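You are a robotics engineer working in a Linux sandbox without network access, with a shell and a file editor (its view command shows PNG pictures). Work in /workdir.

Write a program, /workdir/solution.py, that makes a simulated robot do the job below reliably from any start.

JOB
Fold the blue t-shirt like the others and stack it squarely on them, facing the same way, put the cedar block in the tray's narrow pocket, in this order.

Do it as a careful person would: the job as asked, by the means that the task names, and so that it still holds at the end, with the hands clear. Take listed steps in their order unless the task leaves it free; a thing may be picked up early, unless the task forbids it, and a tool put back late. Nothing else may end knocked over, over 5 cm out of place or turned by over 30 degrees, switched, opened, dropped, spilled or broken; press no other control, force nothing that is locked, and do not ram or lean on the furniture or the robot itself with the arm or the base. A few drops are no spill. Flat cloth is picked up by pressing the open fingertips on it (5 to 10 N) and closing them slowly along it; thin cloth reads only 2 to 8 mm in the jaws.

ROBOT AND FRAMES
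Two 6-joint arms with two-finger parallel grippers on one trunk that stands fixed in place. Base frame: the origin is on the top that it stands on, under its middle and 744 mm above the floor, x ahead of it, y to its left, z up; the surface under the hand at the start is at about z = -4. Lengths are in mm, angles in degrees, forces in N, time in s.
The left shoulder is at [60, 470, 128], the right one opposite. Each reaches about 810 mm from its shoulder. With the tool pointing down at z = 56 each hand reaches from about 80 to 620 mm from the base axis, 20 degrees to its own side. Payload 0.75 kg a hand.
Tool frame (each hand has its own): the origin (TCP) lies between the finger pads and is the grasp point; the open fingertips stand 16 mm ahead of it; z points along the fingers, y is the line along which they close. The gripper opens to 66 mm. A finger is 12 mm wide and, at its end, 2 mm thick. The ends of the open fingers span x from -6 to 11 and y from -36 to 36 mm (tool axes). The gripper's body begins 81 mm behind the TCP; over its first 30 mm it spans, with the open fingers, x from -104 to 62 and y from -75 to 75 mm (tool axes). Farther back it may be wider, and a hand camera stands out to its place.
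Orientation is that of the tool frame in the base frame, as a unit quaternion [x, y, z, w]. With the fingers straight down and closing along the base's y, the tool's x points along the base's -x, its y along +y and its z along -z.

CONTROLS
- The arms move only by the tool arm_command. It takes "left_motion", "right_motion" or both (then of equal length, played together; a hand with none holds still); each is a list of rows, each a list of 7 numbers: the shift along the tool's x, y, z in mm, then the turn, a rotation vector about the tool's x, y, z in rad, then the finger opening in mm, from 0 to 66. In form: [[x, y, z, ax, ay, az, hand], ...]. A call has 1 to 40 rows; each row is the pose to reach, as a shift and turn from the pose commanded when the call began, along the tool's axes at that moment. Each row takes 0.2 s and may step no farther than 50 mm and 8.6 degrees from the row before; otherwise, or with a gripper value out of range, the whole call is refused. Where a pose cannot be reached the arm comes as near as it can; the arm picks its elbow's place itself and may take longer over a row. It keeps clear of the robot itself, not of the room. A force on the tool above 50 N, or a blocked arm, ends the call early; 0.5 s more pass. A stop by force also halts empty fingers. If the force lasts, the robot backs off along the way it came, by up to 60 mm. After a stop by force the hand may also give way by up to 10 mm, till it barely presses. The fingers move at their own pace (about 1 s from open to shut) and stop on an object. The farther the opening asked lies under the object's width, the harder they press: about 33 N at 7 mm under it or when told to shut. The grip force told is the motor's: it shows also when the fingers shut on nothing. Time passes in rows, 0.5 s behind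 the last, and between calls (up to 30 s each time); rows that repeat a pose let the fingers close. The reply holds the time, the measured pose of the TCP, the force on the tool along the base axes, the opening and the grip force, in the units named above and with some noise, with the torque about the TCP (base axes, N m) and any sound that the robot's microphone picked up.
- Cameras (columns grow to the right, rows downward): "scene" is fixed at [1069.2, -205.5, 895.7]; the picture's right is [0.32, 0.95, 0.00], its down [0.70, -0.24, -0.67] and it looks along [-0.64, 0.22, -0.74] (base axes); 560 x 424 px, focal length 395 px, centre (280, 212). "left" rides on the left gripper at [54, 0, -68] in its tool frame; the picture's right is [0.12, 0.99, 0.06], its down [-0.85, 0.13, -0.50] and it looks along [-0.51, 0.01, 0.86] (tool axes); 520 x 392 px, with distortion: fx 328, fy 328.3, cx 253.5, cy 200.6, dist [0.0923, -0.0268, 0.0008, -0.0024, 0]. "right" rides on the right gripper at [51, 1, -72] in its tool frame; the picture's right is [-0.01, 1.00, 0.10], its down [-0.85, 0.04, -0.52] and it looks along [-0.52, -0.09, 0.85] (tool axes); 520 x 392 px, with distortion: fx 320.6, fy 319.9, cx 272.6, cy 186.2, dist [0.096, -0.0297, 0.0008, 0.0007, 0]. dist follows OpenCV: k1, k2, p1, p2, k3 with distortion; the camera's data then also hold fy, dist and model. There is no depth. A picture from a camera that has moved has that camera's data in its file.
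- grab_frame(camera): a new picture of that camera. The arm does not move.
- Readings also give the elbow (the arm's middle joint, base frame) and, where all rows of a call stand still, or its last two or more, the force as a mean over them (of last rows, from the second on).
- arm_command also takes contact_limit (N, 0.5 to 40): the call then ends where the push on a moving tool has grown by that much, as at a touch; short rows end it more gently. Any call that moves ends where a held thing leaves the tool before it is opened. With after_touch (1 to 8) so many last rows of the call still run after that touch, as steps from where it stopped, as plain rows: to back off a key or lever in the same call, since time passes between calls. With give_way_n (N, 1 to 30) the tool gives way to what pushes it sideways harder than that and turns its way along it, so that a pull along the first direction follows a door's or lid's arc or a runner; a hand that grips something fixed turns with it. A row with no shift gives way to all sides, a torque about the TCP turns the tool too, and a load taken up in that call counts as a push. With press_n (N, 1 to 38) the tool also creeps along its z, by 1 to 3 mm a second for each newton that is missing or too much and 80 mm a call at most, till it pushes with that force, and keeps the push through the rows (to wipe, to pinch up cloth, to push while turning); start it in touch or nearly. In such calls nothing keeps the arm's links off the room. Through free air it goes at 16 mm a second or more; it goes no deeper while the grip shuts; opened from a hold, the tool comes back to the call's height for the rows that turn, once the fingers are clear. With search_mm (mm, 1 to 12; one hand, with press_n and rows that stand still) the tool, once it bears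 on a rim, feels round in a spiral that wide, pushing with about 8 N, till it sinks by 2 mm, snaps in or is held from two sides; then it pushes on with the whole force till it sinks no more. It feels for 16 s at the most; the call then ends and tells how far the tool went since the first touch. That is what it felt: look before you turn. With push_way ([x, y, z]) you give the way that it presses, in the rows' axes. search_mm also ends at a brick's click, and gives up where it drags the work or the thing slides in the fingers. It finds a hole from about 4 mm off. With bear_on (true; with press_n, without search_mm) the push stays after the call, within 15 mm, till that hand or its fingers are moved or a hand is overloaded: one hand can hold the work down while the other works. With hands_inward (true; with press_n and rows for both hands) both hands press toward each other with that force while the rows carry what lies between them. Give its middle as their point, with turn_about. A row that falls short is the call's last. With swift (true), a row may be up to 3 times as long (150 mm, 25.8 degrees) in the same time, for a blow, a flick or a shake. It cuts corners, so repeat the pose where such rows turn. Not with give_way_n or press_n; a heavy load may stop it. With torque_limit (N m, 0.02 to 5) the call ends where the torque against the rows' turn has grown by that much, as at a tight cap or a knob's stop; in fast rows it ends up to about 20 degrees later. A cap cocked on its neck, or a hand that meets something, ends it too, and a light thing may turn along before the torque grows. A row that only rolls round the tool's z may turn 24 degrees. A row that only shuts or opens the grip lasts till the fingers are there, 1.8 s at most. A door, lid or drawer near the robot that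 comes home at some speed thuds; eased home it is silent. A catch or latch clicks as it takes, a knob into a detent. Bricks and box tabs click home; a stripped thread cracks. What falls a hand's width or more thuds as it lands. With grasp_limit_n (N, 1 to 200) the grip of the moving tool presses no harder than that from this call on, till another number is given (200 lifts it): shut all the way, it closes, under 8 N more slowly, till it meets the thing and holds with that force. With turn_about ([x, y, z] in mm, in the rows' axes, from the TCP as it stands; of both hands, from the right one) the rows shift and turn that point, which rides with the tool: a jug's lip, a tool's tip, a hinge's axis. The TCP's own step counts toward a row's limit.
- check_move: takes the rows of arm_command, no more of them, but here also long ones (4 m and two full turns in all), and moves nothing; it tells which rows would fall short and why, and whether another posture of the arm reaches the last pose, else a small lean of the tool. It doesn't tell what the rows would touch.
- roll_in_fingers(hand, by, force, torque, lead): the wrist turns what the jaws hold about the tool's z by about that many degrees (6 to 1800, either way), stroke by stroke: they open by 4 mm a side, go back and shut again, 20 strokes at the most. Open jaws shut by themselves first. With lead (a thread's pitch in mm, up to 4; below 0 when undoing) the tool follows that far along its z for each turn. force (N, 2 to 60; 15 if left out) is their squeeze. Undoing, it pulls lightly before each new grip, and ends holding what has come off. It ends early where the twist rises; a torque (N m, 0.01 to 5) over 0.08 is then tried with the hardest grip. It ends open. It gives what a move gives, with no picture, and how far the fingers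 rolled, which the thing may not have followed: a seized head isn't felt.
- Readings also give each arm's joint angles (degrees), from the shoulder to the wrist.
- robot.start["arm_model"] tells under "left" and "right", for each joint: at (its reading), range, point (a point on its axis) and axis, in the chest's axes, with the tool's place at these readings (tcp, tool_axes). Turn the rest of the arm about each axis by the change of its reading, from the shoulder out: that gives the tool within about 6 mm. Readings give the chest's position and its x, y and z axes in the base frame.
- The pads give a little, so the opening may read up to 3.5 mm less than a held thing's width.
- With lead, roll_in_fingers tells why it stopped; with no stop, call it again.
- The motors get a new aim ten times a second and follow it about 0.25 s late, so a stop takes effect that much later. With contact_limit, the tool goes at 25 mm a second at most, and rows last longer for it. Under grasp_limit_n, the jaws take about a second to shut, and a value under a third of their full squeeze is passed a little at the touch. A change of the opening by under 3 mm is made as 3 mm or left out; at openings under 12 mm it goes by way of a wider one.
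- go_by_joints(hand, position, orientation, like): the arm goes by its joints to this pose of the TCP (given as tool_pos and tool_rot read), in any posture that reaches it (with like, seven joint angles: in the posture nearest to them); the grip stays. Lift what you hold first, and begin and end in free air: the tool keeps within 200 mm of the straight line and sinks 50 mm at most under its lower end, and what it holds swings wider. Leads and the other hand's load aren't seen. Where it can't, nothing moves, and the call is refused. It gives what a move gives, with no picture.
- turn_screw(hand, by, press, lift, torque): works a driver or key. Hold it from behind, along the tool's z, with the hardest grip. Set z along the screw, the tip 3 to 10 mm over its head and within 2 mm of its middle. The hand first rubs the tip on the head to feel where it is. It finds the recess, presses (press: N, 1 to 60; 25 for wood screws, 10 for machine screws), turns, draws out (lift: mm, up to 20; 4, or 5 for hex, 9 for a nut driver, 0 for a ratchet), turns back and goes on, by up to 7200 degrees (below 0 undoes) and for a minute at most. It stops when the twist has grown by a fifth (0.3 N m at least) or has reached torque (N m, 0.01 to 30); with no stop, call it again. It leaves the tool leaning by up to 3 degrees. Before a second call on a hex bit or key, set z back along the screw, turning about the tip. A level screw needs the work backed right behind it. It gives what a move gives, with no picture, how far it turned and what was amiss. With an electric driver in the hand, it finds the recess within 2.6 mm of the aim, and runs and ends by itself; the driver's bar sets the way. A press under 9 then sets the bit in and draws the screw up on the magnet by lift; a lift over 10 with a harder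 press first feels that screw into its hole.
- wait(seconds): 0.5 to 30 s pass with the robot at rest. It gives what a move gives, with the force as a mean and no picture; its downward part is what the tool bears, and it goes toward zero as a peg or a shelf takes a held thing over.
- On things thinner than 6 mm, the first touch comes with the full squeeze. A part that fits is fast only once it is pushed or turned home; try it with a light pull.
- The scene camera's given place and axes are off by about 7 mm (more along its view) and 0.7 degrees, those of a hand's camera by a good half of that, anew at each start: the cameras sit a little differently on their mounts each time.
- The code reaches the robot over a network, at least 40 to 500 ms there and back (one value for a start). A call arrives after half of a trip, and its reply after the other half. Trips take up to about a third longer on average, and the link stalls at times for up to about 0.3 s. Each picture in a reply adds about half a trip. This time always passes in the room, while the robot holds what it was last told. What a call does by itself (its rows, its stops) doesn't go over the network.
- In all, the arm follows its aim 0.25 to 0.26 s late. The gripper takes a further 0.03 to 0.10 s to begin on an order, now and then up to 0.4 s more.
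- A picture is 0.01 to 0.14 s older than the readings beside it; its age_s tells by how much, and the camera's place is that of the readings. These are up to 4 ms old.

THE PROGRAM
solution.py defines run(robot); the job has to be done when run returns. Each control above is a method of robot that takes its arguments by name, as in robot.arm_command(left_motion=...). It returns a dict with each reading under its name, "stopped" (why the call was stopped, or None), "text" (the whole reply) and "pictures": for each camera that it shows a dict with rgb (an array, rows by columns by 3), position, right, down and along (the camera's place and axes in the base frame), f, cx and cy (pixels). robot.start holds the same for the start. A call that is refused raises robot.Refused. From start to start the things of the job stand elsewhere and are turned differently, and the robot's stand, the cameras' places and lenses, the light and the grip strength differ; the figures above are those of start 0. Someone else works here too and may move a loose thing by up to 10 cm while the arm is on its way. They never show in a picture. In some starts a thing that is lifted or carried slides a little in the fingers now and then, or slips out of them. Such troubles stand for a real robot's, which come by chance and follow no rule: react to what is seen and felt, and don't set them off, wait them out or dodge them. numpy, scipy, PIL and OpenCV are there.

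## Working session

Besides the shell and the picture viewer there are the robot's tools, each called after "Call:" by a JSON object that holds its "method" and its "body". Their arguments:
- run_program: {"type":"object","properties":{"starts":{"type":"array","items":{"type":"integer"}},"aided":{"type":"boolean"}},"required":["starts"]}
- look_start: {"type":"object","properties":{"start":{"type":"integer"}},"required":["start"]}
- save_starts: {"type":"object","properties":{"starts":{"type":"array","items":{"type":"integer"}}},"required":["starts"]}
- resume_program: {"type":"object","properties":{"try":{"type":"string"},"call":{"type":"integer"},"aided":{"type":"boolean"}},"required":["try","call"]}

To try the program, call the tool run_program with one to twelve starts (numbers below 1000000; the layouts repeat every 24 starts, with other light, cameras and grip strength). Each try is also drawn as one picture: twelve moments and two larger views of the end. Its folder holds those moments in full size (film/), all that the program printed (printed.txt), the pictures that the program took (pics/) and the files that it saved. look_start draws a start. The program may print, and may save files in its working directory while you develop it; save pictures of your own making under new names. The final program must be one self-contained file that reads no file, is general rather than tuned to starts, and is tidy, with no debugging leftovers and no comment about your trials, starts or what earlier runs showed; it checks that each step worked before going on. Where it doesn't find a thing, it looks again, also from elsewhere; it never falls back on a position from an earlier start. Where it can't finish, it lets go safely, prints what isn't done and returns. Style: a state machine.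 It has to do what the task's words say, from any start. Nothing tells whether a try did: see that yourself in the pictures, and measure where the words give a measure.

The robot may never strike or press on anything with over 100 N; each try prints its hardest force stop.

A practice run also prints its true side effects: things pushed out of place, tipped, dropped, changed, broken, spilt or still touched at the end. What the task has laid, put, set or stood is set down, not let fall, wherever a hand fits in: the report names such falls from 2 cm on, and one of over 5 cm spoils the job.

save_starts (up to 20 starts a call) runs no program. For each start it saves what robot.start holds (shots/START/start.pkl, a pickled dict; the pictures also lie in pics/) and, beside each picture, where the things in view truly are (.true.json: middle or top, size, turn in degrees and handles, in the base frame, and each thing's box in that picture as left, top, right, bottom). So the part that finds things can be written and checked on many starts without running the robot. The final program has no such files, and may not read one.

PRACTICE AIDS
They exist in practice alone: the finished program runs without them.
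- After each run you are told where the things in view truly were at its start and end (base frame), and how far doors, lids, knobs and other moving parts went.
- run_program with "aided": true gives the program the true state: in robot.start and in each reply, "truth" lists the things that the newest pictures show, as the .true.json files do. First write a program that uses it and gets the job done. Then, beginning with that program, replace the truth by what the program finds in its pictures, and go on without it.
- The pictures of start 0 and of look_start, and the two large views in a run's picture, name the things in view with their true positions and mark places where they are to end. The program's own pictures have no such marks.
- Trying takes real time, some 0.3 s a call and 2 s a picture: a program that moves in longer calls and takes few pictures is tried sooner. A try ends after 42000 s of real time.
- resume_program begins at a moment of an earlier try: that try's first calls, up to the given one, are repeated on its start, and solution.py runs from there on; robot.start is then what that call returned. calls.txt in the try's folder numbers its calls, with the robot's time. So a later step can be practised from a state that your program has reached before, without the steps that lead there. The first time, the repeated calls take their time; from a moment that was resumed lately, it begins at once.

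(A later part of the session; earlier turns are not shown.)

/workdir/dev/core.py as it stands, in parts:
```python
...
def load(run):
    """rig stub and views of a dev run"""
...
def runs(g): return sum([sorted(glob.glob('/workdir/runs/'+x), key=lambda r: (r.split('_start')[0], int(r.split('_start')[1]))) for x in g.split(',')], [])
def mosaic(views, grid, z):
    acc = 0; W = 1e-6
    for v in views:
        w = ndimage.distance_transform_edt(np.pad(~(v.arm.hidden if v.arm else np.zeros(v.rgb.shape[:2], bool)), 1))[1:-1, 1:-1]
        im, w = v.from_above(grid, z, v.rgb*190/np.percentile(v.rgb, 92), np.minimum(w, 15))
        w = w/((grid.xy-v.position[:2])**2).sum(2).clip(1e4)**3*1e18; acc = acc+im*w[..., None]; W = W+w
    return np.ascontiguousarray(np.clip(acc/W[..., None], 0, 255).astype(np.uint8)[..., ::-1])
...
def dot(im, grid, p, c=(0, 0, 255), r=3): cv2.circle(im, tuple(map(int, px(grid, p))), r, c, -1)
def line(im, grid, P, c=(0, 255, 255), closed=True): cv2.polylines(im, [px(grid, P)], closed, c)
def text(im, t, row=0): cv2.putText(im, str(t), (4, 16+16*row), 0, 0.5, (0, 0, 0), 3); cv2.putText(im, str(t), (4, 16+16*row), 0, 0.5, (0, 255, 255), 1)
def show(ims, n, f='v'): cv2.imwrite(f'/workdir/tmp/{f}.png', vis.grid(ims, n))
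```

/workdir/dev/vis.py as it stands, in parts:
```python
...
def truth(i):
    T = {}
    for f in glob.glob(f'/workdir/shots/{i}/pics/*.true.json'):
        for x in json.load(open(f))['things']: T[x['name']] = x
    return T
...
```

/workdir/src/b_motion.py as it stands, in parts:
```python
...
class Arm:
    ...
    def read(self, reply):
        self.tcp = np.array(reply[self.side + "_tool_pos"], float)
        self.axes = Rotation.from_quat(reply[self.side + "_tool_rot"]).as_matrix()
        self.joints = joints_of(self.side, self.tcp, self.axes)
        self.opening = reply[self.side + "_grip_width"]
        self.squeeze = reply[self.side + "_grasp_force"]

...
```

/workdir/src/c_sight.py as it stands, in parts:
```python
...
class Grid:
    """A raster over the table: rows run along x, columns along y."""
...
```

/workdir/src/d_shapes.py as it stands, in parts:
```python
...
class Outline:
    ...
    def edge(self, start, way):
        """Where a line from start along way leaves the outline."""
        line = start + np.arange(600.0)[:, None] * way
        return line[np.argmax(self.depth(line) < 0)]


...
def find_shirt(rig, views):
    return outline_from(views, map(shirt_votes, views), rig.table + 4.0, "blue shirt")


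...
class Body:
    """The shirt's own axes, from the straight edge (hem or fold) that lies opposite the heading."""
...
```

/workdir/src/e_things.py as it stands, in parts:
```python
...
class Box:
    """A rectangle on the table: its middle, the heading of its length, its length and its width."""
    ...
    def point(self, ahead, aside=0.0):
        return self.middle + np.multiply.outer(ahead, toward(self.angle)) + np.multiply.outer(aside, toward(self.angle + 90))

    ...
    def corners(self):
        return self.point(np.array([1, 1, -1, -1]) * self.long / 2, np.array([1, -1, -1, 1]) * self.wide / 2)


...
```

```bash
cd /workdir && for s in 6 8 10 11 23 5; do echo "##### $s"; grep -E "^==|~ find_shirt|TROUBLE" runs/020_start$s/dev.txt | cut -c1-170; done
```

```text
##### 6
== gauge 0
== survey 44
== park_block 54
    ~ block_near TROUBLE the cedar block is not in sight
!! TROUBLE park_block the cedar block is not in sight
== park_block+ 73
== draw_out 92
    ~ find_shirt (266, '[41° w143 wav17 l168 chest0 [306.7 533.8]]', '[-53° w143 wav20 l217 chest0 [310.4 636.7]]')
    ~ find_shirt (301, '[9° w127 wav41 l200 chest0 [281.1 565.7]]', '[-68° w189 wav22 l192 chest0 [335.3 642.6]]')
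== inspect 108
    ~ find_shirt (722, '[9° w366 wav48 l239 chest0 [281.1 129.9]]', '[-43° w237 wav25 l293 chest265 [311.3 334.2]]')
== spread 114
== inspect+ 121
    ~ find_shirt (1074, '[7° w272 wav11 l346 chest335 [187.2 112.8]]', '[-67° w353 wav45 l400 chest332 [339.2 300.3]]')
== lay_flat 127
== inspect++ 134
    ~ find_shirt (1438, '[-12° w281 wav40 l416 chest323 [144.5 139. ]]', '[-52° w506 wav169 l445 chest386 [253.2 232.8]]')
== halve 140
== inspect+++ 147
    ~ find_shirt (789, '[-32° w394 wav50 l242 chest0 [204.8 166.6]]', '[-39° w415 wav40 l221 chest0 [228.3 193.3]]')
== spread+ 153
== inspect++++ 160
    ~ find_shirt (1061, '[-24° w338 wav29 l357 chest425 [189.7 196. ]]', '[-45° w494 wav174 l382 chest230 [264.1 267.4]]')
== spread++ 166
== inspect+++++ 173
    ~ find_shirt (1030, '[-25° w339 wav30 l359 chest317 [191.1 196.1]]', '[-46° w484 wav171 l377 chest215 [263.7 258.9]]')
== end 179
##### 8
== gauge 0
== survey 44
== park_block 54
    ~ find_block TROUBLE the cedar block is not in sight
    ~ find_block TROUBLE the cedar block is not in sight
    ~ find_block TROUBLE the cedar block is not in sight
== draw_out 82
    ~ find_shirt (306, '[8° w173 wav26 l178 chest0 [359.1 385.6]]', '[-24° w172 wav52 l187 chest0 [361.3 424.2]]')
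    ~ find_shirt (300, '[17° w207 wav36 l178 chest0 [360.  365.6]]', '[-38° w126 wav39 l203 chest0 [363.8 451. ]]')
== inspect 98
    ~ find_shirt (464, '[-5° w328 wav48 l203 chest0 [307.6 131.1]]', '[-59° w206 wav49 l265 chest0 [373.6 279.6]]')
== spread 104
== inspect+ 111
    ~ find_shirt (898, '[-7° w293 wav4 l293 chest342 [230.2 159.3]]', '[-48° w418 wav143 l358 chest223 [315.6 258.3]]')
== lay_flat 117
== inspect++ 124
    ~ find_shirt (1341, '[-11° w284 wav7 l428 chest316 [140.6 144.7]]', '[-49° w438 wav165 l407 chest405 [214.6 223.7]]')
== halve 130
== inspect+++ 137
    ~ find_shirt (752, '[-38° w362 wav26 l228 chest0 [207.  184.1]]', '[-39° w366 wav24 l227 chest0 [209.  186.1]]')
== spread+ 143
== inspect++++ 150
    ~ find_shirt (949, '[-42° w447 wav37 l384 chest200 [270.9 295.5]]', '[-45° w478 wav47 l390 chest194 [285.1 307.8]]')
== spread++ 156
!! TROUBLE spread the left hand did not catch the cloth
== end 166
##### 10
== gauge 0
== survey 44
== park_block 54
    ~ find_block TROUBLE the cedar block is not in sight
    ~ find_block TROUBLE the cedar block is not in sight
== draw_out 96
    ~ find_shirt (224, '[12° w209 wav9 l135 chest0 [245.3 382.1]]', '[-60° w20 wav1 l237 chest56 [238.2 492.1]]')
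    ~ find_shirt (308, '[3° w153 wav24 l186 chest0 [190.8 399.4]]', '[-49° w105 wav42 l231 chest55 [206.  464.8]]')
== inspect 112
    ~ find_shirt (456, '[17° w321 wav39 l201 chest0 [255.2 113.3]]', '[-51° w173 wav32 l302 chest0 [273.7 294.3]]')
== spread 118
== inspect+ 125
    ~ find_shirt (1389, '[5° w287 wav4 l590 chest394 [225.9 167.4]]', '[-75° w405 wav62 l409 chest275 [413.7 361. ]]')
== lay_flat 131
== inspect++ 138
    ~ find_shirt (1779, '[-8° w290 wav57 l696 chest323 [133.5 139. ]]', '[-64° w554 wav165 l452 chest553 [314.5 269.7]]')
== spread+ 144
!! TROUBLE spread the left hand cannot reach [807.  27.   1.]
== spread++ 148
!! TROUBLE spread the left hand cannot reach [807.  27.   1.]
== end 152
##### 11
== gauge 0
== survey 44
== park_block 54
== draw_out 73
    ~ find_shirt (283, '[13° w105 wav22 l190 chest0 [546.5 282.1]]', '[-87° w152 wav72 l184 chest0 [607.4 343.6]]')
    ~ find_shirt (289, '[-26° w188 wav46 l172 chest0 [559.  278.4]]', '[-27° w184 wav46 l174 chest0 [559.8 280.2]]')
!! TROUBLE draw_out the left hand did not catch the cloth
== draw_out+ 92
    ~ find_shirt (281, '[12° w105 wav18 l192 chest0 [548.3 282.7]]', '[-88° w156 wav69 l185 chest0 [610.2 343.9]]')
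    ~ find_shirt (289, '[-26° w174 wav47 l175 chest0 [560.  286.1]]', '[-26° w175 wav47 l175 chest0 [559.8 286.6]]')
== inspect 108
    ~ find_shirt (616, '[-26° w347 wav46 l225 chest0 [369.6 132.5]]', '[-37° w385 wav46 l215 chest0 [393.3 164.9]]')
== spread 114
== inspect+ 121
    ~ find_shirt (1019, '[9° w279 wav3 l336 chest373 [207.9  85.4]]', '[-61° w343 wav56 l385 chest311 [351.6 278.2]]')
== lay_flat 127
== inspect++ 134
    ~ find_shirt (1320, '[-13° w286 wav66 l417 chest319 [139.9 141.9]]', '[-14° w283 wav66 l418 chest317 [139.9 143.8]]')
== spread+ 140
== inspect+++ 147
    ~ find_shirt (1114, '[15° w299 wav8 l375 chest350 [192.6 127.6]]', '[-63° w364 wav48 l371 chest354 [338.5 331.4]]')
== lay_flat+ 153
== inspect++++ 160
    ~ find_shirt (1352, '[-11° w301 wav53 l412 chest319 [146.5 137. ]]', '[-11° w301 wav53 l412 chest319 [146.5 137. ]]')
== spread++ 166
== inspect+++++ 173
    ~ find_shirt (1219, '[-4° w320 wav19 l353 chest324 [162.9 190. ]]', '[-50° w455 wav152 l433 chest337 [263.3 315.4]]')
== lay_flat++ 179
== inspect++++++ 186
    ~ find_shirt (1411, '[-11° w302 wav50 l425 chest323 [147.  140.2]]', '[-11° w303 wav50 l425 chest323 [147.1 140.5]]')
== end 192
##### 23
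== gauge 0
== survey 44
== park_block 54
    ~ find_block TROUBLE the cedar block is not in sight
    ~ find_block TROUBLE the cedar block is not in sight
== draw_out 80
    ~ find_shirt (223, '[10° w209 wav12 l135 chest0 [249.7 422.7]]', '[-61° w15 wav2 l236 chest55 [247.4 532.3]]')
    ~ find_shirt (313, '[14° w132 wav31 l190 chest0 [193.7 425.4]]', '[-49° w122 wav45 l229 chest45 [206.  496.7]]')
== inspect 96
    ~ find_shirt (442, '[14° w315 wav41 l194 chest0 [262.  113.9]]', '[-56° w170 wav37 l304 chest0 [288.4 285.3]]')
== spread 102
== inspect+ 109
    ~ find_shirt (1211, '[4° w269 wav9 l498 chest372 [232.5 170. ]]', '[-63° w308 wav58 l408 chest294 [377.9 344.6]]')
== lay_flat 115
== inspect++ 122
    ~ find_shirt (1797, '[-10° w275 wav20 l595 chest318 [141.4 140.1]]', '[-53° w598 wav159 l439 chest516 [300.6 267.4]]')
== halve 128
== inspect+++ 135
    ~ find_shirt (767, '[-40° w358 wav19 l231 chest205 [216.7 189. ]]', '[-46° w397 wav10 l224 chest186 [233.5 205.1]]')
== spread+ 141
!! TROUBLE spread the right hand did not catch the cloth
== spread++ 151
== inspect++++ 158
    ~ find_shirt (1122, '[-31° w444 wav50 l409 chest218 [367.  226.9]]', '[-31° w444 wav49 l409 chest217 [367.2 227.7]]')
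== end 164
##### 5
== gauge 0
== survey 44
== park_block 54
== draw_out 73
    ~ find_shirt (290, '[30° w145 wav20 l181 chest0 [374.6 311.6]]', '[-81° w187 wav83 l184 chest0 [430.8 408. ]]')
    ~ find_shirt (318, '[7° w120 wav29 l196 chest0 [358.5 323.2]]', '[-82° w190 wav24 l201 chest0 [424.4 418.6]]')
== inspect 89
    ~ find_shirt (571, '[-7° w337 wav47 l223 chest0 [301.4 145.8]]', '[-28° w282 wav69 l220 chest0 [323.6 240.4]]')
== spread 95
== inspect+ 102
    ~ find_shirt (1065, '[7° w270 wav7 l349 chest337 [191.7 107. ]]', '[-63° w360 wav58 l403 chest340 [352.6 296.8]]')
== lay_flat 108
== inspect++ 115
    ~ find_shirt (1293, '[-14° w278 wav58 l417 chest306 [152.  144.5]]', '[-14° w277 wav59 l416 chest305 [152.3 145.4]]')
== spread+ 121
!! TROUBLE spread a move ended early: stopped in row 18 (right hand): the held thing left the tool; the commanded pose is now the measured one
== spread++ 133
    ~ shift_seen TROUBLE the shirt does not lie where it was seen
!! TROUBLE spread the shirt does not lie where it was seen
== end 139
```

```bash
cd /workdir && cat src/d_shapes.py; cat dev/core.py dev/sheet.py dev/tops.py
```

```text
# ---------------------------------------------------------------- outlines on the table

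class Outline:
    """The footprint of a thing on a grid, with its rim as evenly spaced points, anticlockwise."""

    def __init__(self, grid, mask):
        self.grid, self.mask = grid, mask
        self.points = grid.xy[mask]
        self.middle = self.points.mean(0)
        self.area = len(self.points) * grid.cell**2
        rim = max(cv2.findContours(mask.astype(np.uint8), cv2.RETR_EXTERNAL, cv2.CHAIN_APPROX_NONE)[0], key=len)
        rim = ndimage.gaussian_filter1d(grid.place(rim[:, 0, ::-1]), 1.5, axis=0, mode="wrap")
        run = np.r_[0, np.cumsum(np.linalg.norm(np.diff(rim, axis=0), axis=1))]
        self.rim = np.stack([np.interp(np.arange(run[-1]), run, c) for c in rim.T], 1)
        self.depths = (ndimage.distance_transform_edt(mask) - ndimage.distance_transform_edt(~mask)) * grid.cell

    def depth(self, xy):
        """How far inside the outline points lie."""
        return self.grid.sample(self.depths, np.atleast_2d(xy))

    def farthest(self, angle):
        return self.rim[np.argmax(self.rim @ toward(angle))]

    def inward(self, corner):
        """The direction that leads from a corner into the thing."""
        return unit(self.points[np.linalg.norm(self.points - corner, axis=1) < 35].mean(0) - corner)

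    def edge(self, start, way):
        """Where a line from start along way leaves the outline."""
        line = start + np.arange(600.0)[:, None] * way
        return line[np.argmax(self.depth(line) < 0)]


def largest_part(mask):
    labels, count = ndimage.label(mask)
    if not count:
        return mask
    return ndimage.binary_fill_holes(labels == 1 + np.bincount(labels.ravel())[1:].argmax())


def dyed(view, dye):
    """The pixels of the blue or of the green shirt, without its print."""
    colour, bright = tint(view.rgb)
    red, blue = np.moveaxis(colour, 2, 0)
    alike = {"blue": blue - red - 0.22, "green": np.minimum(view.arm.wood[0] - red - 0.25, -blue - 0.4 * red - 0.27)}[dye]
    alike[view.arm.hidden | (bright < 0.1 * np.percentile(bright, 85))] = -9.0
    score = ndimage.minimum_filter(alike, 5)
    best = np.percentile(score, 99.3)
    own = np.median(colour[score > best - 0.1], axis=0)
    return grown(shrunk((best > 0) & (alike > -0.04) & (np.linalg.norm(colour - own, axis=2) < 0.2), 1), 1)


def shirt_votes(view):
    """+1 on the blue shirt, print included, -1 on the table, 0 on all else."""
    colour, bright = tint(view.rgb)
    cloth, hidden = dyed(view, "blue"), view.arm.hidden
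    if not cloth.any():
        return np.zeros_like(bright)
    own = np.median(colour[cloth], axis=0) - view.arm.wood
    share = (colour - view.arm.wood) @ own / (own @ own)
    labels, _ = ndimage.label(grown(shrunk((share > 0.22) & ~cloth & ~hidden, 2), 2))
    for label in np.unique(labels[grown(cloth, 2)])[1:]:
        part = labels == label
        if cloth[grown(part, 2) & ~part & ~hidden].mean() > 0.4:
            cloth |= part
    cloth |= grown(cloth, 3) & (share > 0.5)
    table = (share < 0.22) & (bright > 0.1 * np.percentile(bright, 85))
    return np.where(hidden, 0.0, np.where(cloth, 1.0, -1.0 * table))


def outline_from(views, votes, z, name):
    """What some view votes for and none against, on the plane at height z."""
    grid = Grid((0, -780), (820, 780), 1.5)
    votes = np.array([view.from_above(grid, z, own)[0] for view, own in zip(views, votes)])
    mask = largest_part(grown(shrunk(grown((votes.max(0) > 0.3) & (votes.min(0) > -0.6), 2), 3), 1))
    if mask.sum() * grid.cell**2 < 9000:
        raise Trouble(f"the {name} is not in sight")
    return Outline(grid, mask)


def find_shirt(rig, views):
    return outline_from(views, map(shirt_votes, views), rig.table + 4.0, "blue shirt")


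def shift_seen(rig, view, outline, xy):
    """How far a close view shows the shirt round xy to lie from its outline."""
    grid, reach = Grid(xy - 75, xy + 75, 1.5), 12
    votes = view.from_above(grid, rig.table + 4.0, shirt_votes(view))[0]
    votes = (votes * np.exp(-((grid.xy - xy)**2).sum(2) / (2 * 28.0**2)))[reach:-reach, reach:-reach]
    expected = np.clip(outline.depth(grid.xy) / 2.0, -1, 1)
    fit = cv2.matchTemplate(expected, votes.astype(np.float32), cv2.TM_CCORR) / (np.abs(votes).sum() + 1.0)
    shifts = (reach - np.moveaxis(np.indices(fit.shape), 0, -1)) * grid.cell
    best = np.unravel_index((fit - 0.003 * np.linalg.norm(shifts, axis=2)).argmax(), fit.shape)
    if fit[best] < 0.5:
        raise Trouble("the shirt does not lie where it was seen")
    return shifts[best]


class Body:
    """The shirt's own axes, from the straight edge (hem or fold) that lies opposite the heading."""

    def __init__(self, outline, angle):
        self.outline = outline
        for _ in range(2):
            self.corners = {side: outline.farthest(angle + 135 * SIGN[side]) for side in SIDES}
            angle = heading(self.corners["left"] - self.corners["right"]) - 90
        self.angle, self.along, self.across = wrap(angle), toward(angle), toward(angle + 90)
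        self.width = length(self.corners["left"] - self.corners["right"])
        self.origin = (self.corners["left"] + self.corners["right"]) / 2
        ends = [outline.edge(self.point(60, aside), -self.along) for aside in np.linspace(-0.35, 0.35, 9) * self.width]
        offsets = (ends - self.origin) @ self.along
        self.origin, self.waviness = self.point(offsets.mean()), np.ptp(offsets)
        self.long = ((outline.rim - self.origin) @ self.along).max()

    def point(self, ahead, aside=0.0):
        return self.origin + ahead * self.along + aside * self.across

    def sides(self, ahead):
        """Both side edges, that far from the straight edge."""
        return {side: self.outline.edge(self.point(ahead), SIGN[side] * self.across) for side in SIDES}
import glob
for f in sorted(glob.glob('/workdir/src/[a-y]_*.py')): exec(compile(open(f).read(), f, 'exec'))
import pickle, types, os, sys
sys.path.insert(0, '/workdir/dev'); import vis
np.set_printoptions(precision=1, suppress=True, linewidth=190)
def load(run):
    """rig stub and views of a dev run"""
    L = pickle.load(open(run+'/log.pkl', 'rb')); arms = {}
    for h in SIDES:
        a = arms[h] = Arm.__new__(Arm); a.side = h; a.hidden = False
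        for m in L['marks'].values(): a.hidden = m['arms'][h].get('hidden', False); a.wood = m['arms'][h].get('wood')
        if a.wood is None and L['views']: a.wood = np.median([tint(v['picture']['rgb'])[0][20:130,160:360] for v in L['views'] if v['camera'] == h and v['label'] == 'gauge'],axis=(0,1,2))
        G = [v['picture']['rgb'].max(2) for v in L['views'] if v['camera'] == h and v['label'] == 'gauge']
        if G and a.hidden is False: b = blur(np.percentile(G, 80, axis=0), 1.0); a.hidden = grown(b < .5*np.percentile(b, 80), 5)
    V = []
    for v in L['views']:
        a = arms.get(v['camera'])
        if a: vars(a).update(v['arm'])
        w = View(v['picture'], a); w.label, w.n, w.camera, w.truth = v['label'], v['n'], v['camera'], {t['name']: t for t in v['truth'] or []}; V.append(w)
    rig = Rig.__new__(Rig); rig.arms = arms; rig.left, rig.right = arms.values(); rig.table = L['views'][-1]['table'] if V else 0
    return rig, V, L
def runs(g): return sum([sorted(glob.glob('/workdir/runs/'+x), key=lambda r: (r.split('_start')[0], int(r.split('_start')[1]))) for x in g.split(',')], [])
def mosaic(views, grid, z):
    acc = 0; W = 1e-6
    for v in views:
        w = ndimage.distance_transform_edt(np.pad(~(v.arm.hidden if v.arm else np.zeros(v.rgb.shape[:2], bool)), 1))[1:-1, 1:-1]
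        im, w = v.from_above(grid, z, v.rgb*190/np.percentile(v.rgb, 92), np.minimum(w, 15))
        w = w/((grid.xy-v.position[:2])**2).sum(2).clip(1e4)**3*1e18; acc = acc+im*w[..., None]; W = W+w
    return np.ascontiguousarray(np.clip(acc/W[..., None], 0, 255).astype(np.uint8)[..., ::-1])
def px(grid, p): return np.round(grid.index(np.asarray(p)[..., :2])[..., ::-1]).astype(np.int32)
def dot(im, grid, p, c=(0, 0, 255), r=3): cv2.circle(im, tuple(map(int, px(grid, p))), r, c, -1)
def line(im, grid, P, c=(0, 255, 255), closed=True): cv2.polylines(im, [px(grid, P)], closed, c)
def text(im, t, row=0): cv2.putText(im, str(t), (4, 16+16*row), 0, 0.5, (0, 0, 0), 3); cv2.putText(im, str(t), (4, 16+16*row), 0, 0.5, (0, 255, 255), 1)
def show(ims, n, f='v'): cv2.imwrite(f'/workdir/tmp/{f}.png', vis.grid(ims, n))
"""sheet.py runglob cams slice scale [columns]"""
import sys,glob,cv2,os
sys.path.insert(0,'/workdir/dev')
from vis import grid
ims=[]; sc=float(sys.argv[4]) if len(sys.argv)>4 else 1
for run in sum([sorted(glob.glob('/workdir/runs/'+g)) for g in sys.argv[1].split(',')],[]):
    fs=[f for f in sorted(glob.glob(run+"/pics/*.png")) if "/000_" not in f]
    if sys.argv[2]!='all': fs=[f for f in fs if any(c in os.path.basename(f) for c in sys.argv[2].split(','))]
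    try: fs=eval('fs['+sys.argv[3]+']') if ':' in sys.argv[3] else [fs[int(i)] for i in sys.argv[3].split(',')]
    except IndexError: continue
    for f in fs:
        im=cv2.resize(cv2.imread(f),None,fx=sc,fy=sc,interpolation=cv2.INTER_AREA if sc<1 else cv2.INTER_CUBIC); cv2.putText(im,run.split('start')[-1]+' '+os.path.basename(f)[:-4],(4,16),0,0.5,(0,255,255),1); ims.append(im)
cv2.imwrite('/workdir/tmp/v.png',grid(ims,int(sys.argv[5]) if len(sys.argv)>5 else min(len(ims),max(1,int(1700/(560*sc))))))
"""tops.py runs labels cell columns"""
from core import *
ims=[]; cell=float(sys.argv[3])
for run in runs(sys.argv[1]):
    rig,V,L=load(run)
    for lab in sys.argv[2].split(','):
        W=[v for v in V if v.label==lab.rstrip('<') and v.arm]
        W=W[:3] if lab.endswith('<') else W[-4:]
        if not W: continue
        try: o=find_shirt(rig,W)
        except Trouble: continue
        c=(o.points.min(0)+o.points.max(0))/2; R=float(sys.argv[5]) if len(sys.argv)>5 else 260
        g=Grid(c-R,c+R,cell); im=mosaic(W,g,rig.table+4); line(im,g,o.rim)
        t=W[-1].truth.get('blue whale t-shirt')
        if t:
            for p in t['own_corners']+[t['neck']]: dot(im,g,p,r=2)
        text(im,run.split('start')[1]+' '+lab); ims.append(im)
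show(ims,int(sys.argv[4]))
```

```bash
cd /workdir && python3 dev/tops.py 020_start5,020_start6,020_start8,020_start10,020_start11,020_start23 inspect,inspect+,inspect++,inspect+++ 2.0 6 300
```

```text
(no output)
```

View /workdir/tmp/v.png

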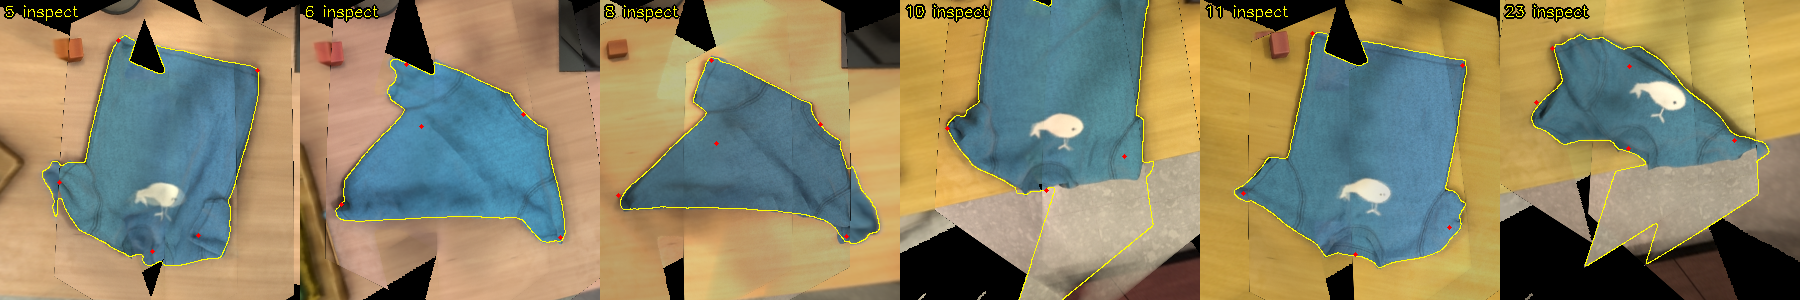

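```bash
cd /workdir && python3 - <<'E'
import re
s=open('dev/core.py').read()
s=s.replace("V.append(w)\n","V.append(w)\n        w.state = w.label; w.label = ([k for k, m in L['marks'].items() if m['n'] < w.n] or [w.label])[-1]\n")
open('dev/core.py','w').write(s)
E
python3 dev/tops.py 020_start5,020_start6,020_start8,020_start10,020_start11,020_start23 inspect,inspect+,inspect++,inspect+++ 2.0 6 300; cat src/c_sight.py | sed -n 1,110p
```

```text
# ---------------------------------------------------------------- the cameras

class Grid:
    """A raster over the table: rows run along x, columns along y."""

    def __init__(self, low, high, cell):
        self.low, self.cell = np.array(low, float), cell
        self.xy = np.stack(np.meshgrid(*(np.arange(a, b, cell) for a, b in zip(low, high)), indexing="ij"), -1)

    def index(self, xy):
        return (np.asarray(xy) - self.low) / self.cell

    def place(self, index):
        return self.low + np.asarray(index) * self.cell

    def sample(self, image, xy):
        return ndimage.map_coordinates(np.asarray(image, np.float32), np.moveaxis(self.index(xy), -1, 0),
                                       order=1, mode="nearest")


class View:
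    """A picture and the place that it was taken from."""

    def __init__(self, picture, arm=None):
        self.rgb = np.asarray(picture["rgb"], np.float32)
        self.lens = np.array([[picture["f"], 0, picture["cx"] - 0.5],
                              [0, picture.get("fy", picture["f"]), picture["cy"] - 0.5], [0, 0, 1]])
        self.distortion = np.array(picture.get("dist", np.zeros(5)), float)
        u, _, v = np.linalg.svd(np.stack([picture["right"], picture["down"], picture["along"]], 1))
        self.position, self.axes = np.array(picture["position"], float), u @ v
        self.arm = arm
        if arm:
            self.joints = arm.joints
            self.mount = arm.axes.T @ (self.position - arm.tcp), arm.axes.T @ self.axes
            self.position, self.axes = camera_pose(arm, self.joints, self.mount, arm.error)

    def rays(self, pixels):
        """Directions of pixels (column, row) in the camera's own axes."""
        flat = cv2.undistortPoints(np.asarray(pixels, float).reshape(-1, 1, 2), self.lens, self.distortion)
        return unit(np.c_[flat.reshape(-1, 2), np.ones(len(flat))])

    def on_plane(self, pixels, z):
        rays = self.rays(pixels) @ self.axes.T
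        return self.position[:2] + rays[:, :2] * (z - self.position[2]) / np.minimum(rays[:, 2:], -0.05)

    def pixels(self, points):
        local = (points - self.position) @ self.axes
        depth = np.maximum(local[..., 2], 1e-3)
        x, y = local[..., 0] / depth, local[..., 1] / depth
        k1, k2, p1, p2, k3 = self.distortion
        r2 = np.minimum(x * x + y * y, 1.6)
        gain = 1 + r2 * (k1 + r2 * (k2 + r2 * k3))
        bent = np.stack([x * gain + 2 * p1 * x * y + p2 * (r2 + 2 * x * x),
                         y * gain + 2 * p2 * x * y + p1 * (r2 + 2 * y * y)], -1)
        return np.where((r2 < 1.6)[..., None], bent * self.lens.diagonal()[:2] + self.lens[:2, 2], -1e4)

    def from_above(self, grid, z, *images):
        """The images, which match the picture, as they would lie on the plane at height z."""
        where = self.pixels(np.dstack([grid.xy, np.full(grid.xy.shape[:2], z)])).astype(np.float32)
        return [cv2.remap(np.asarray(image, np.float32), where, None, cv2.INTER_LINEAR) for image in images]


def camera_mount(mount, error):
    return mount[0] + error[12:15], turn(error[9:12]) @ mount[1]


def camera_pose(arm, joints, mount, error):
    tcp, axes = pose_of(arm.side, joints + arm.misreading(joints, error))
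    place, own_axes = camera_mount(mount, error)
    return tcp + np.einsum("...ij,...j->...i", axes, place), axes @ own_axes


def blur(image, sigma):
    return cv2.GaussianBlur(np.asarray(image, np.float32), (0, 0), sigma)


def disc(radius):
    return cv2.getStructuringElement(cv2.MORPH_ELLIPSE, (2 * int(radius) + 1,) * 2)


def grown(mask, radius):
    return cv2.dilate(mask.astype(np.uint8), disc(radius)) > 0


def shrunk(mask, radius):
    return cv2.erode(mask.astype(np.uint8), disc(radius)) > 0


def tint(rgb, sigma=0.8):
    """Red and blue over green as logarithms, which shade leaves nearly alone, and the brightness."""
    soft = blur(rgb, sigma)
    logs = np.log(soft + 6.0)
    return logs[..., [0, 2]] - logs[..., 1:2], soft.max(2)


# ---------------------------------------------------------------- calibration

ERROR_SPREAD = np.array([1.0, 0.8, 0.8, 2.5, 2.5, 2.5, 0.4, 0.4, 0.4, 0.35, 0.35, 0.35, 4.0, 4.0, 4.0])
FINGER_CORNERS = np.array([[7.0, -33.3, 16.5], [7.0, 33.3, 16.5]])


def finger_corners(views):
    """Rays to the open fingers' inner corners, which keep their place in a hand's pictures."""
    view = views[0]
    bright = blur(np.percentile([v.rgb.max(2) for v in views], 80, axis=0), 1.0)
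    view.arm.hidden = grown(bright < 0.5 * np.percentile(bright, 80), 5)
    place, axes = camera_mount(view.mount, view.arm.error)
    corners = []
    for corner in FINGER_CORNERS:
        local = (np.array([corner, corner + [0.0, -np.sign(corner[1]), 3.0]]) - place) @ axes
```

View /workdir/tmp/v.png

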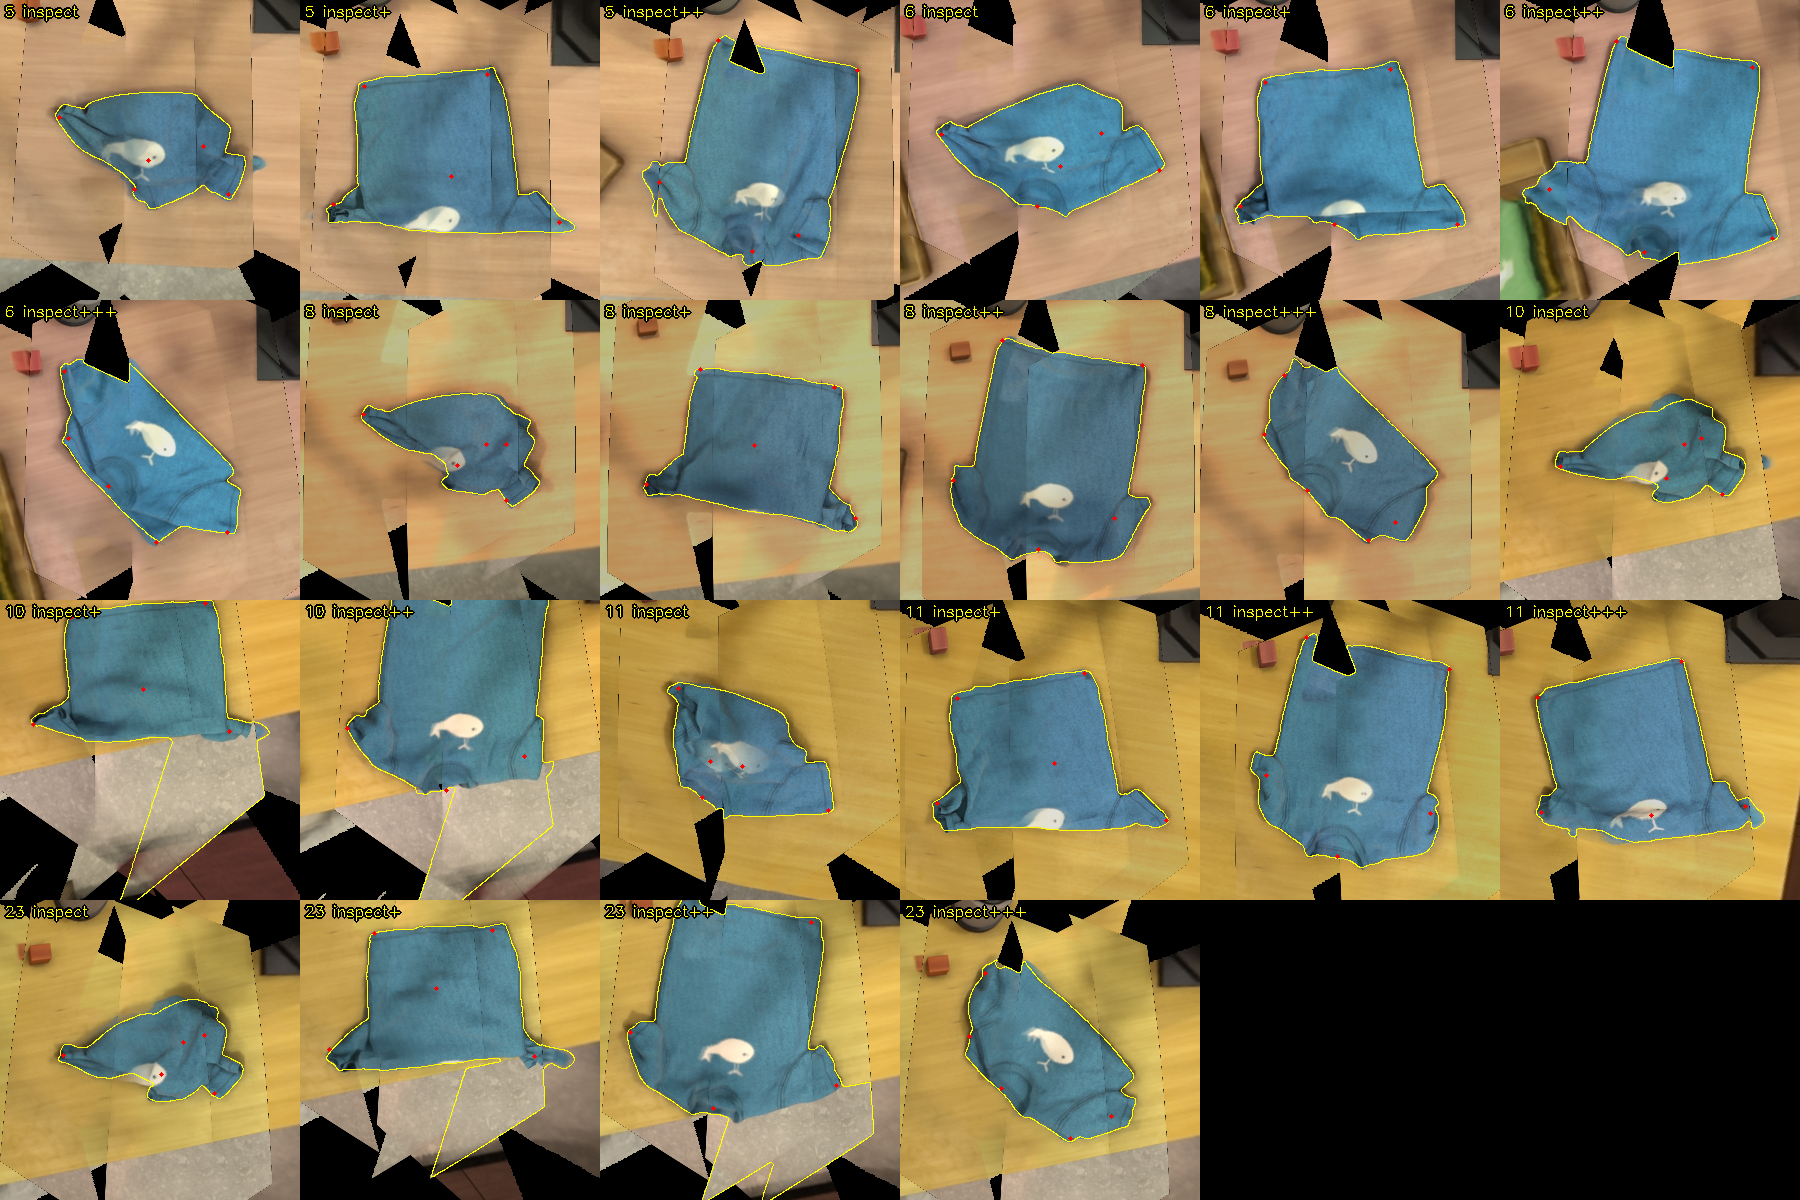

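```bash
cd /workdir && for s in 4 7 14 18 21 24; do echo "##### $s"; grep -E "^==|~ find_shirt|TROUBLE|~ folded" runs/020_start$s/dev.txt | cut -c1-170 | grep -v "find_block" | awk '/^==/{printf "%s ", $2; next}{print}' ; done; cat tmp/p9.py; sed -n '/^def top_height/,/^def wall_relief/p' src/e_things.py
```

```text
##### 4
gauge survey     ~ folded_shirt (Box([ 320.  -280.3] 177.0° 213x178), np.float64(38.0))
park_block draw_out     ~ find_shirt (311, '[21° w171 wav27 l179 chest0 [433.  358.7]]', '[-81° w142 wav22 l217 chest0 [478.1 462.6]]')
    ~ find_shirt (299, '[22° w177 wav34 l179 chest0 [429.1 357.3]]', '[-84° w136 wav22 l215 chest0 [472.  462.9]]')
inspect     ~ find_shirt (469, '[-19° w345 wav115 l171 chest0 [349.1 136.4]]', '[-27° w384 wav144 l135 chest0 [387.8 150.4]]')
spread inspect+     ~ find_shirt (1011, '[5° w279 wav6 l344 chest339 [180.  124.2]]', '[-71° w348 wav42 l401 chest308 [344.3 298.8]]')
lay_flat inspect++     ~ find_shirt (1359, '[-11° w293 wav3 l439 chest316 [128.4 140.8]]', '[-11° w293 wav3 l438 chest316 [128.5 141.5]]')
halve inspect+++     ~ find_shirt (746, '[2° w106 wav21 l362 chest298 [126.8  62.1]]', '[-49° w316 wav5 l228 chest139 [233.5 204.5]]')
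fetch_tray     ~ folded_shirt (Box([ 320.4 -280.3] 176.9° 213x178), np.float64(38.0))
!! TROUBLE fetch_tray a move ended early: out of reach
fetch_tray+     ~ folded_shirt (Box([ 387.7 -264.4] -107.9° 216x183), np.float64(38.0))
fetch_tray++     ~ folded_shirt (Box([ 352.4 -211.4] -97.4° 216x179), np.float64(38.0))
stack     ~ find_shirt (745, '[2° w106 wav17 l364 chest295 [127.2  61.1]]', '[-48° w313 wav3 l228 chest139 [232.8 204.3]]')
check_stack     ~ folded_shirt (Box([ 354.7 -202.9] -93.8° 215x181), np.float64(68.0))
return_tray return_tray+ place_block end ##### 7
gauge survey     ~ folded_shirt (Box([ 487.1 -395.8] 180.2° 213x177), np.float64(38.0))
park_block draw_out     ~ find_shirt (316, '[31° w143 wav19 l179 chest0 [530.3 350.1]]', '[-81° w188 wav88 l182 chest0 [584.3 443.8]]')
    ~ find_shirt (294, '[40° w173 wav29 l178 chest0 [539.5 332.8]]', '[-79° w189 wav22 l192 chest0 [579.8 450.9]]')
inspect     ~ find_shirt (617, '[-24° w365 wav36 l206 chest0 [372.8 161.3]]', '[-31° w418 wav50 l200 chest0 [387.6 188.9]]')
spread inspect+     ~ find_shirt (1004, '[8° w291 wav4 l336 chest326 [194.   95.1]]', '[-66° w338 wav44 l392 chest305 [345.9 281.4]]')
lay_flat inspect++     ~ find_shirt (1363, '[-7° w302 wav6 l433 chest319 [135.3 138.4]]', '[-8° w297 wav4 l432 chest319 [135.4 141. ]]')
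halve inspect+++     ~ find_shirt (751, '[-38° w351 wav25 l239 chest156 [218.9 189.3]]', '[-44° w319 wav4 l233 chest169 [232.6 203.7]]')
fetch_tray     ~ folded_shirt (Box([ 486.4 -396.2] 179.9° 213x177), np.float64(38.0))
fetch_tray+     ~ folded_shirt (Box([ 345.4 -208.5] -91.8° 212x179), np.float64(38.0))
stack     ~ find_shirt (751, '[-38° w351 wav25 l238 chest155 [219.2 189.4]]', '[-44° w317 wav4 l232 chest162 [232.7 203.8]]')
check_stack     ~ folded_shirt (Box([ 342.3 -198.4] -91.5° 229x170), np.float64(66.0))
return_tray return_tray+ place_block end ##### 14
gauge survey     ~ folded_shirt (Box([ 446.4 -407.8] -150.6° 215x184), np.float64(38.0))
park_block draw_out     ~ find_shirt (346, '[21° w168 wav28 l193 chest0 [539.6 396.7]]', '[-81° w158 wav25 l219 chest0 [593.2 503.3]]')
    ~ find_shirt (311, '[21° w185 wav31 l185 chest0 [533.5 398.3]]', '[-83° w136 wav26 l219 chest0 [581.8 498.8]]')
inspect     ~ find_shirt (602, '[-22° w359 wav44 l213 chest0 [349.  140.2]]', '[-25° w376 wav68 l207 chest0 [359.  151.2]]')
spread inspect+     ~ find_shirt (979, '[13° w279 wav8 l330 chest364 [234.9  63.1]]', '[-59° w339 wav54 l373 chest302 [361.6 261.5]]')
lay_flat inspect++     ~ find_shirt (1326, '[-9° w292 wav49 l407 chest319 [145.7 138.2]]', '[-10° w292 wav49 l407 chest318 [145.8 138.5]]')
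spread+ inspect+++     ~ find_shirt (1162, '[2° w305 wav11 l370 chest317 [173.1 130. ]]', '[-81° w353 wav53 l388 chest350 [345.6 303.3]]')
lay_flat+ inspect++++     ~ find_shirt (1402, '[-10° w312 wav54 l425 chest317 [138.  140.8]]', '[-10° w312 wav54 l425 chest317 [138.  140.8]]')
spread++ inspect+++++     ~ find_shirt (1001, '[2° w321 wav4 l315 chest349 [204.5 215.6]]', '[-81° w295 wav34 l374 chest306 [357.  375.1]]')
lay_flat++ inspect++++++     ~ find_shirt (1461, '[-11° w316 wav3 l436 chest325 [123.6 141.2]]', '[-11° w316 wav3 l436 chest325 [123.6 141.6]]')
halve inspect+++++++     ~ find_shirt (747, '[-35° w354 wav47 l229 chest104 [216.5 189.7]]', '[-44° w327 wav4 l228 chest158 [225.2 207. ]]')
fetch_tray     ~ folded_shirt (Box([ 445.7 -408.6] -150.8° 214x183), np.float64(38.0))
fetch_tray+     ~ folded_shirt (Box([ 352.1 -202.5] -96.0° 217x182), np.float64(38.0))
stack     ~ find_shirt (745, '[-35° w353 wav47 l228 chest99 [217.2 189.5]]', '[-44° w327 wav5 l228 chest158 [225.2 206.5]]')
check_stack     ~ folded_shirt (Box([ 348.4 -198.4] -94.3° 214x183), np.float64(74.0))
return_tray return_tray+ place_block end ##### 18
gauge survey     ~ folded_shirt (Box([ 383.2 -518.6] -161.9° 213x179), np.float64(40.0))
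park_block draw_out     ~ find_shirt (191, '[-9° w102 wav20 l178 chest0 [453.8 305.5]]', '[-14° w108 wav16 l181 chest0 [454.8 309. ]]')
    ~ find_shirt (301, '[6° w203 wav39 l175 chest0 [445.  251.7]]', '[-28° w105 wav26 l185 chest0 [452.9 316.5]]')
inspect     ~ find_shirt (381, '[-21° w260 wav86 l178 chest0 [363.5  98.6]]', '[-30° w299 wav106 l164 chest0 [372.8 119.6]]')
spread inspect+     ~ find_shirt (927, '[3° w269 wav7 l299 chest380 [222.7 177.7]]', '[-65° w302 wav54 l412 chest294 [364.9 344.6]]')
lay_flat inspect++     ~ find_shirt (1292, '[-9° w280 wav8 l413 chest310 [134.7 141.6]]', '[-10° w280 wav5 l414 chest310 [134.9 143. ]]')
halve inspect+++     ~ find_shirt (720, '[1° w129 wav27 l347 chest297 [133.6  42.7]]', '[-48° w315 wav4 l227 chest139 [233.6 211. ]]')
fetch_tray     ~ folded_shirt (Box([ 383.2 -518.4] -161.8° 212x179), np.float64(40.0))
fetch_tray+     ~ folded_shirt (Box([ 359.9 -210.5] -94.2° 212x181), np.float64(40.0))
stack     ~ find_shirt (719, '[2° w128 wav29 l348 chest295 [133.9  42.4]]', '[-46° w327 wav4 l229 chest134 [229.  206.2]]')
check_stack     ~ folded_shirt (Box([ 358.4 -205.7] -92.5° 215x169), np.float64(78.0))
return_tray return_tray+ place_block !! TROUBLE place_block the block is not in the fingers
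place_block+ !! TROUBLE place_block a move ended early: out of reach
place_block++ end ##### 21
gauge survey     ~ folded_shirt (Box([ 484.  -449.3] 176.3° 213x177), np.float64(40.0))
park_block draw_out     ~ find_shirt (316, '[28° w168 wav27 l178 chest0 [523.8 322.5]]', '[-76° w140 wav70 l206 chest0 [557.4 423. ]]')
    ~ find_shirt (294, '[29° w181 wav28 l177 chest0 [519.3 323.4]]', '[-81° w135 wav77 l203 chest0 [552.2 423. ]]')
inspect     ~ find_shirt (620, '[-25° w381 wav47 l210 chest0 [372.  166.1]]', '[-33° w432 wav70 l202 chest0 [389.9 195.4]]')
spread inspect+     ~ find_shirt (984, '[9° w289 wav7 l341 chest328 [192.9  88.9]]', '[-66° w344 wav44 l385 chest307 [344.7 279.1]]')
lay_flat inspect++     ~ find_shirt (1315, '[-10° w301 wav30 l427 chest313 [132.7 144.5]]', '[-10° w300 wav30 l427 chest312 [132.6 144.9]]')
halve inspect+++     ~ find_shirt (718, '[24° w139 wav14 l381 chest223 [154.5  30.9]]', '[-45° w313 wav3 l225 chest0 [238.2 200.2]]')
fetch_tray     ~ folded_shirt (Box([ 484.  -449.7] 176.0° 214x178), np.float64(40.0))
fetch_tray+     ~ folded_shirt (Box([ 336.5 -222.8] -94.5° 213x178), np.float64(40.0))
stack     ~ find_shirt (720, '[25° w139 wav22 l382 chest223 [154.6  30.3]]', '[-45° w314 wav3 l224 chest0 [238.4 200.6]]')
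check_stack     ~ folded_shirt TROUBLE the blue shirt does not show its front
!! TROUBLE check_stack the blue shirt does not show its front
check_stack+     ~ folded_shirt TROUBLE the blue shirt does not show its front
!! TROUBLE check_stack the blue shirt does not show its front
return_tray return_tray+ place_block     ~ block_near TROUBLE the cedar block is not in sight
!! TROUBLE place_block the cedar block is not in sight
place_block+ end ##### 24
gauge survey     ~ folded_shirt (Box([ 610.9 -341.9] -152.6° 210x180), np.float64(44.0))
park_block draw_out     ~ find_shirt (342, '[23° w170 wav29 l196 chest0 [540.5 422. ]]', '[-78° w155 wav23 l219 chest0 [586.7 529.9]]')
    ~ find_shirt (310, '[23° w186 wav29 l182 chest0 [533.7 424.2]]', '[-82° w119 wav72 l214 chest0 [567.4 522.2]]')
inspect     ~ find_shirt (472, '[-27° w336 wav117 l172 chest0 [381.2 127. ]]', '[-41° w371 wav61 l172 chest0 [392.  176.2]]')
spread inspect+     ~ find_shirt (1021, '[6° w287 wav12 l343 chest379 [188.  112.5]]', '[-69° w347 wav44 l396 chest308 [345.5 298.9]]')
lay_flat inspect++     ~ find_shirt (1352, '[-11° w294 wav27 l429 chest321 [136.9 142.1]]', '[-11° w294 wav27 l429 chest321 [136.9 142.8]]')
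halve inspect+++     ~ find_shirt (733, '[-31° w346 wav52 l239 chest156 [208.5 185.1]]', '[-45° w318 wav2 l221 chest0 [226.5 208.2]]')
fetch_tray     ~ folded_shirt (Box([ 610.8 -341.6] -152.3° 210x179), np.float64(44.0))
fetch_tray+     ~ folded_shirt (Box([ 360.6 -200.9] -87.3° 211x179), np.float64(40.0))
stack     ~ find_shirt (734, '[-31° w349 wav56 l239 chest157 [208.8 184.8]]', '[-45° w318 wav3 l220 chest0 [227.3 207.6]]')
check_stack     ~ folded_shirt (Box([ 355.5 -193.2] -88.6° 214x180), np.float64(72.0))
return_tray return_tray+ place_block end import sys,time; sys.path.insert(0,'dev')
from core import *
ims=[]
for run in runs('016_start4,016_start14,016_start2,016_start20'):
    rig,V,L=load(run)
    W=[v for v in V if v.label=='slide' and v.camera=='right'][-2:]; P,h,o=folded_shirt(rig,W,'green')
    W=[v for v in V if v.label=='stack' and v.camera=='right'][-4:]; B,hb,ob=folded_shirt(rig,W,'blue')
    print(run[-7:],P,h,'\n',B,hb,P.local(B.middle))
    c=P.middle; g=Grid(c-170,c+170,.8); im=mosaic(W[:1],g,rig.table+hb-6); line(im,g,B.corners()); line(im,g,o.rim,(0,255,0)); line(im,g,ob.rim,(255,0,0)); text(im,run[-2:]); ims.append(im)
    W=[v for v in V if v.label=='halve' and v.arm][-4:]; o=find_shirt(rig,W); b=Body(o,-45); c=o.middle; g=Grid(c-212,c+212,1.0); im=mosaic(W,g,rig.table+8); line(im,g,o.rim)
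    line(im,g,[b.point(0),b.point(240)],closed=False); e=o.edge(b.point(100,-87),b.along); dot(im,g,e-26*b.along); dot(im,g,b.point(15,-78)); print(print_place(rig,W,o,8),(e-b.origin)@b.along); ims.append(im)
    for k in('spread','relay'):
        W=[v for v in V if v.label==k and v.arm][-4:]; o=find_shirt(rig,W); b=Body(o,0); p=print_place(rig,W,o,4); print(k,None if p is None else ((p-b.origin)@b.along,(p-b.origin)@b.across))
show(ims,4)
def top_height(rig, views, outline):
    """The height over the table at which all views of a folded shirt's print agree."""
    grid, heights, agreement = Grid(outline.middle - 110, outline.middle + 110, 2.0), np.arange(10.0, 100.0, 2.0), []
    inside = outline.depth(grid.xy) > 15
    for height in heights:
        details = []
        for view in views:
            grey, seen = view.from_above(grid, rig.table + height, np.log(view.rgb.mean(2) + 6.0), ~view.arm.hidden)
            details.append((blur(grey, 1) - blur(grey, 3)) * shrunk(seen > 0.99, 7) * inside)
        agreement.append((np.sum(details, 0)**2).sum() / (np.square(details).sum() + 1e-9))
    return heights[np.argmax(agreement)]


def print_place(rig, views, outline, height):
    """The middle of the white print within an outline, or None where no print shows."""
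    inside, white = outline.depths > 8, False
    for view in views:
        pale, seen = view.from_above(outline.grid, rig.table + height, blur(view.rgb.min(2), 1), ~view.arm.hidden)
        seen = inside & (seen > 0.99)
        if seen.sum() > 0.5 * inside.sum():
            white = white | (seen & (pale > 1.7 * np.median(pale[seen])))
    if np.sum(white) * outline.grid.cell**2 < 1200:
        return None
    return outline.grid.xy[largest_part(white)].mean(0)


def dye_outline(rig, views, dye, height=45.0):
    votes = [(2.0 * dyed(view, dye) - 1) * ~view.arm.hidden for view in views]
    return outline_from(views, votes, rig.table + height, f"{dye} shirt")


def folded_shirt(rig, views, dye):
    """The top shirt of the pile: a box that heads from its fold to its collar, its height and its outline."""
    height = top_height(rig, views, dye_outline(rig, views, dye))
    outline = dye_outline(rig, views, dye, height - 6.0)
    place = print_place(rig, views, outline, height)
    if place is None:
        raise Trouble(f"the {dye} shirt does not show its front")
    steps = (np.roll(outline.rim, 25, 0) - outline.rim) @ [1, 1j]
    angle = wrap(np.angle((steps**4).sum(), deg=True) / 4, heading(outline.middle - place), 90)
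    box = Box(outline.middle, angle, 0.0, 0.0)
    low, high = np.percentile(box.local(outline.rim), [4, 96], axis=0)
    return Box(box.point(*(low + high) / 2), angle, *(high - low)), height, outline


def wall_relief(rig, views, grid):
```

```bash
cd /workdir && cat > dev/stacks.py <<'E'
"""stacks.py runs : halved shirt with pinch spots, and two views of the stack"""
from core import *
ims=[]
for run in runs(sys.argv[1]):
    rig,V,L=load(run)
    if 'check_stack' not in L['marks']: continue
    P=Box(**L['marks']['check_stack']['extra']['pile'])
    lab=[k for k in L['marks'] if k.startswith('stack')][-1]
    W=[v for v in V if v.label==lab][:-2]; o=find_shirt(rig,W); b=Body(o,-45); c=o.middle; g=Grid(c-210,c+210,1.4); im=mosaic(W,g,rig.table+8); line(im,g,o.rim)
    e=o.edge(b.point(100,-87),b.along); dot(im,g,e-26*b.along,(0,255,0)); dot(im,g,b.point(15,-78),(0,255,0)); text(im,run.split('start')[1])
    t=W[-1].truth.get('blue whale t-shirt')
    if t:
        for p in t['own_corners']+[t['neck']]: dot(im,g,p,r=2)
    ims.append(im)
    W=[v for v in V if v.label=='check_stack']
    c=P.middle; g=Grid(c-150,c+150,1.0)
    for w in W[0],W[-1]:
        im=mosaic([w],g,rig.table+62); line(im,g,P.corners()); ims.append(im)
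show(ims,6)
E
python3 dev/stacks.py '020_*'
```

```text
(no output)
```

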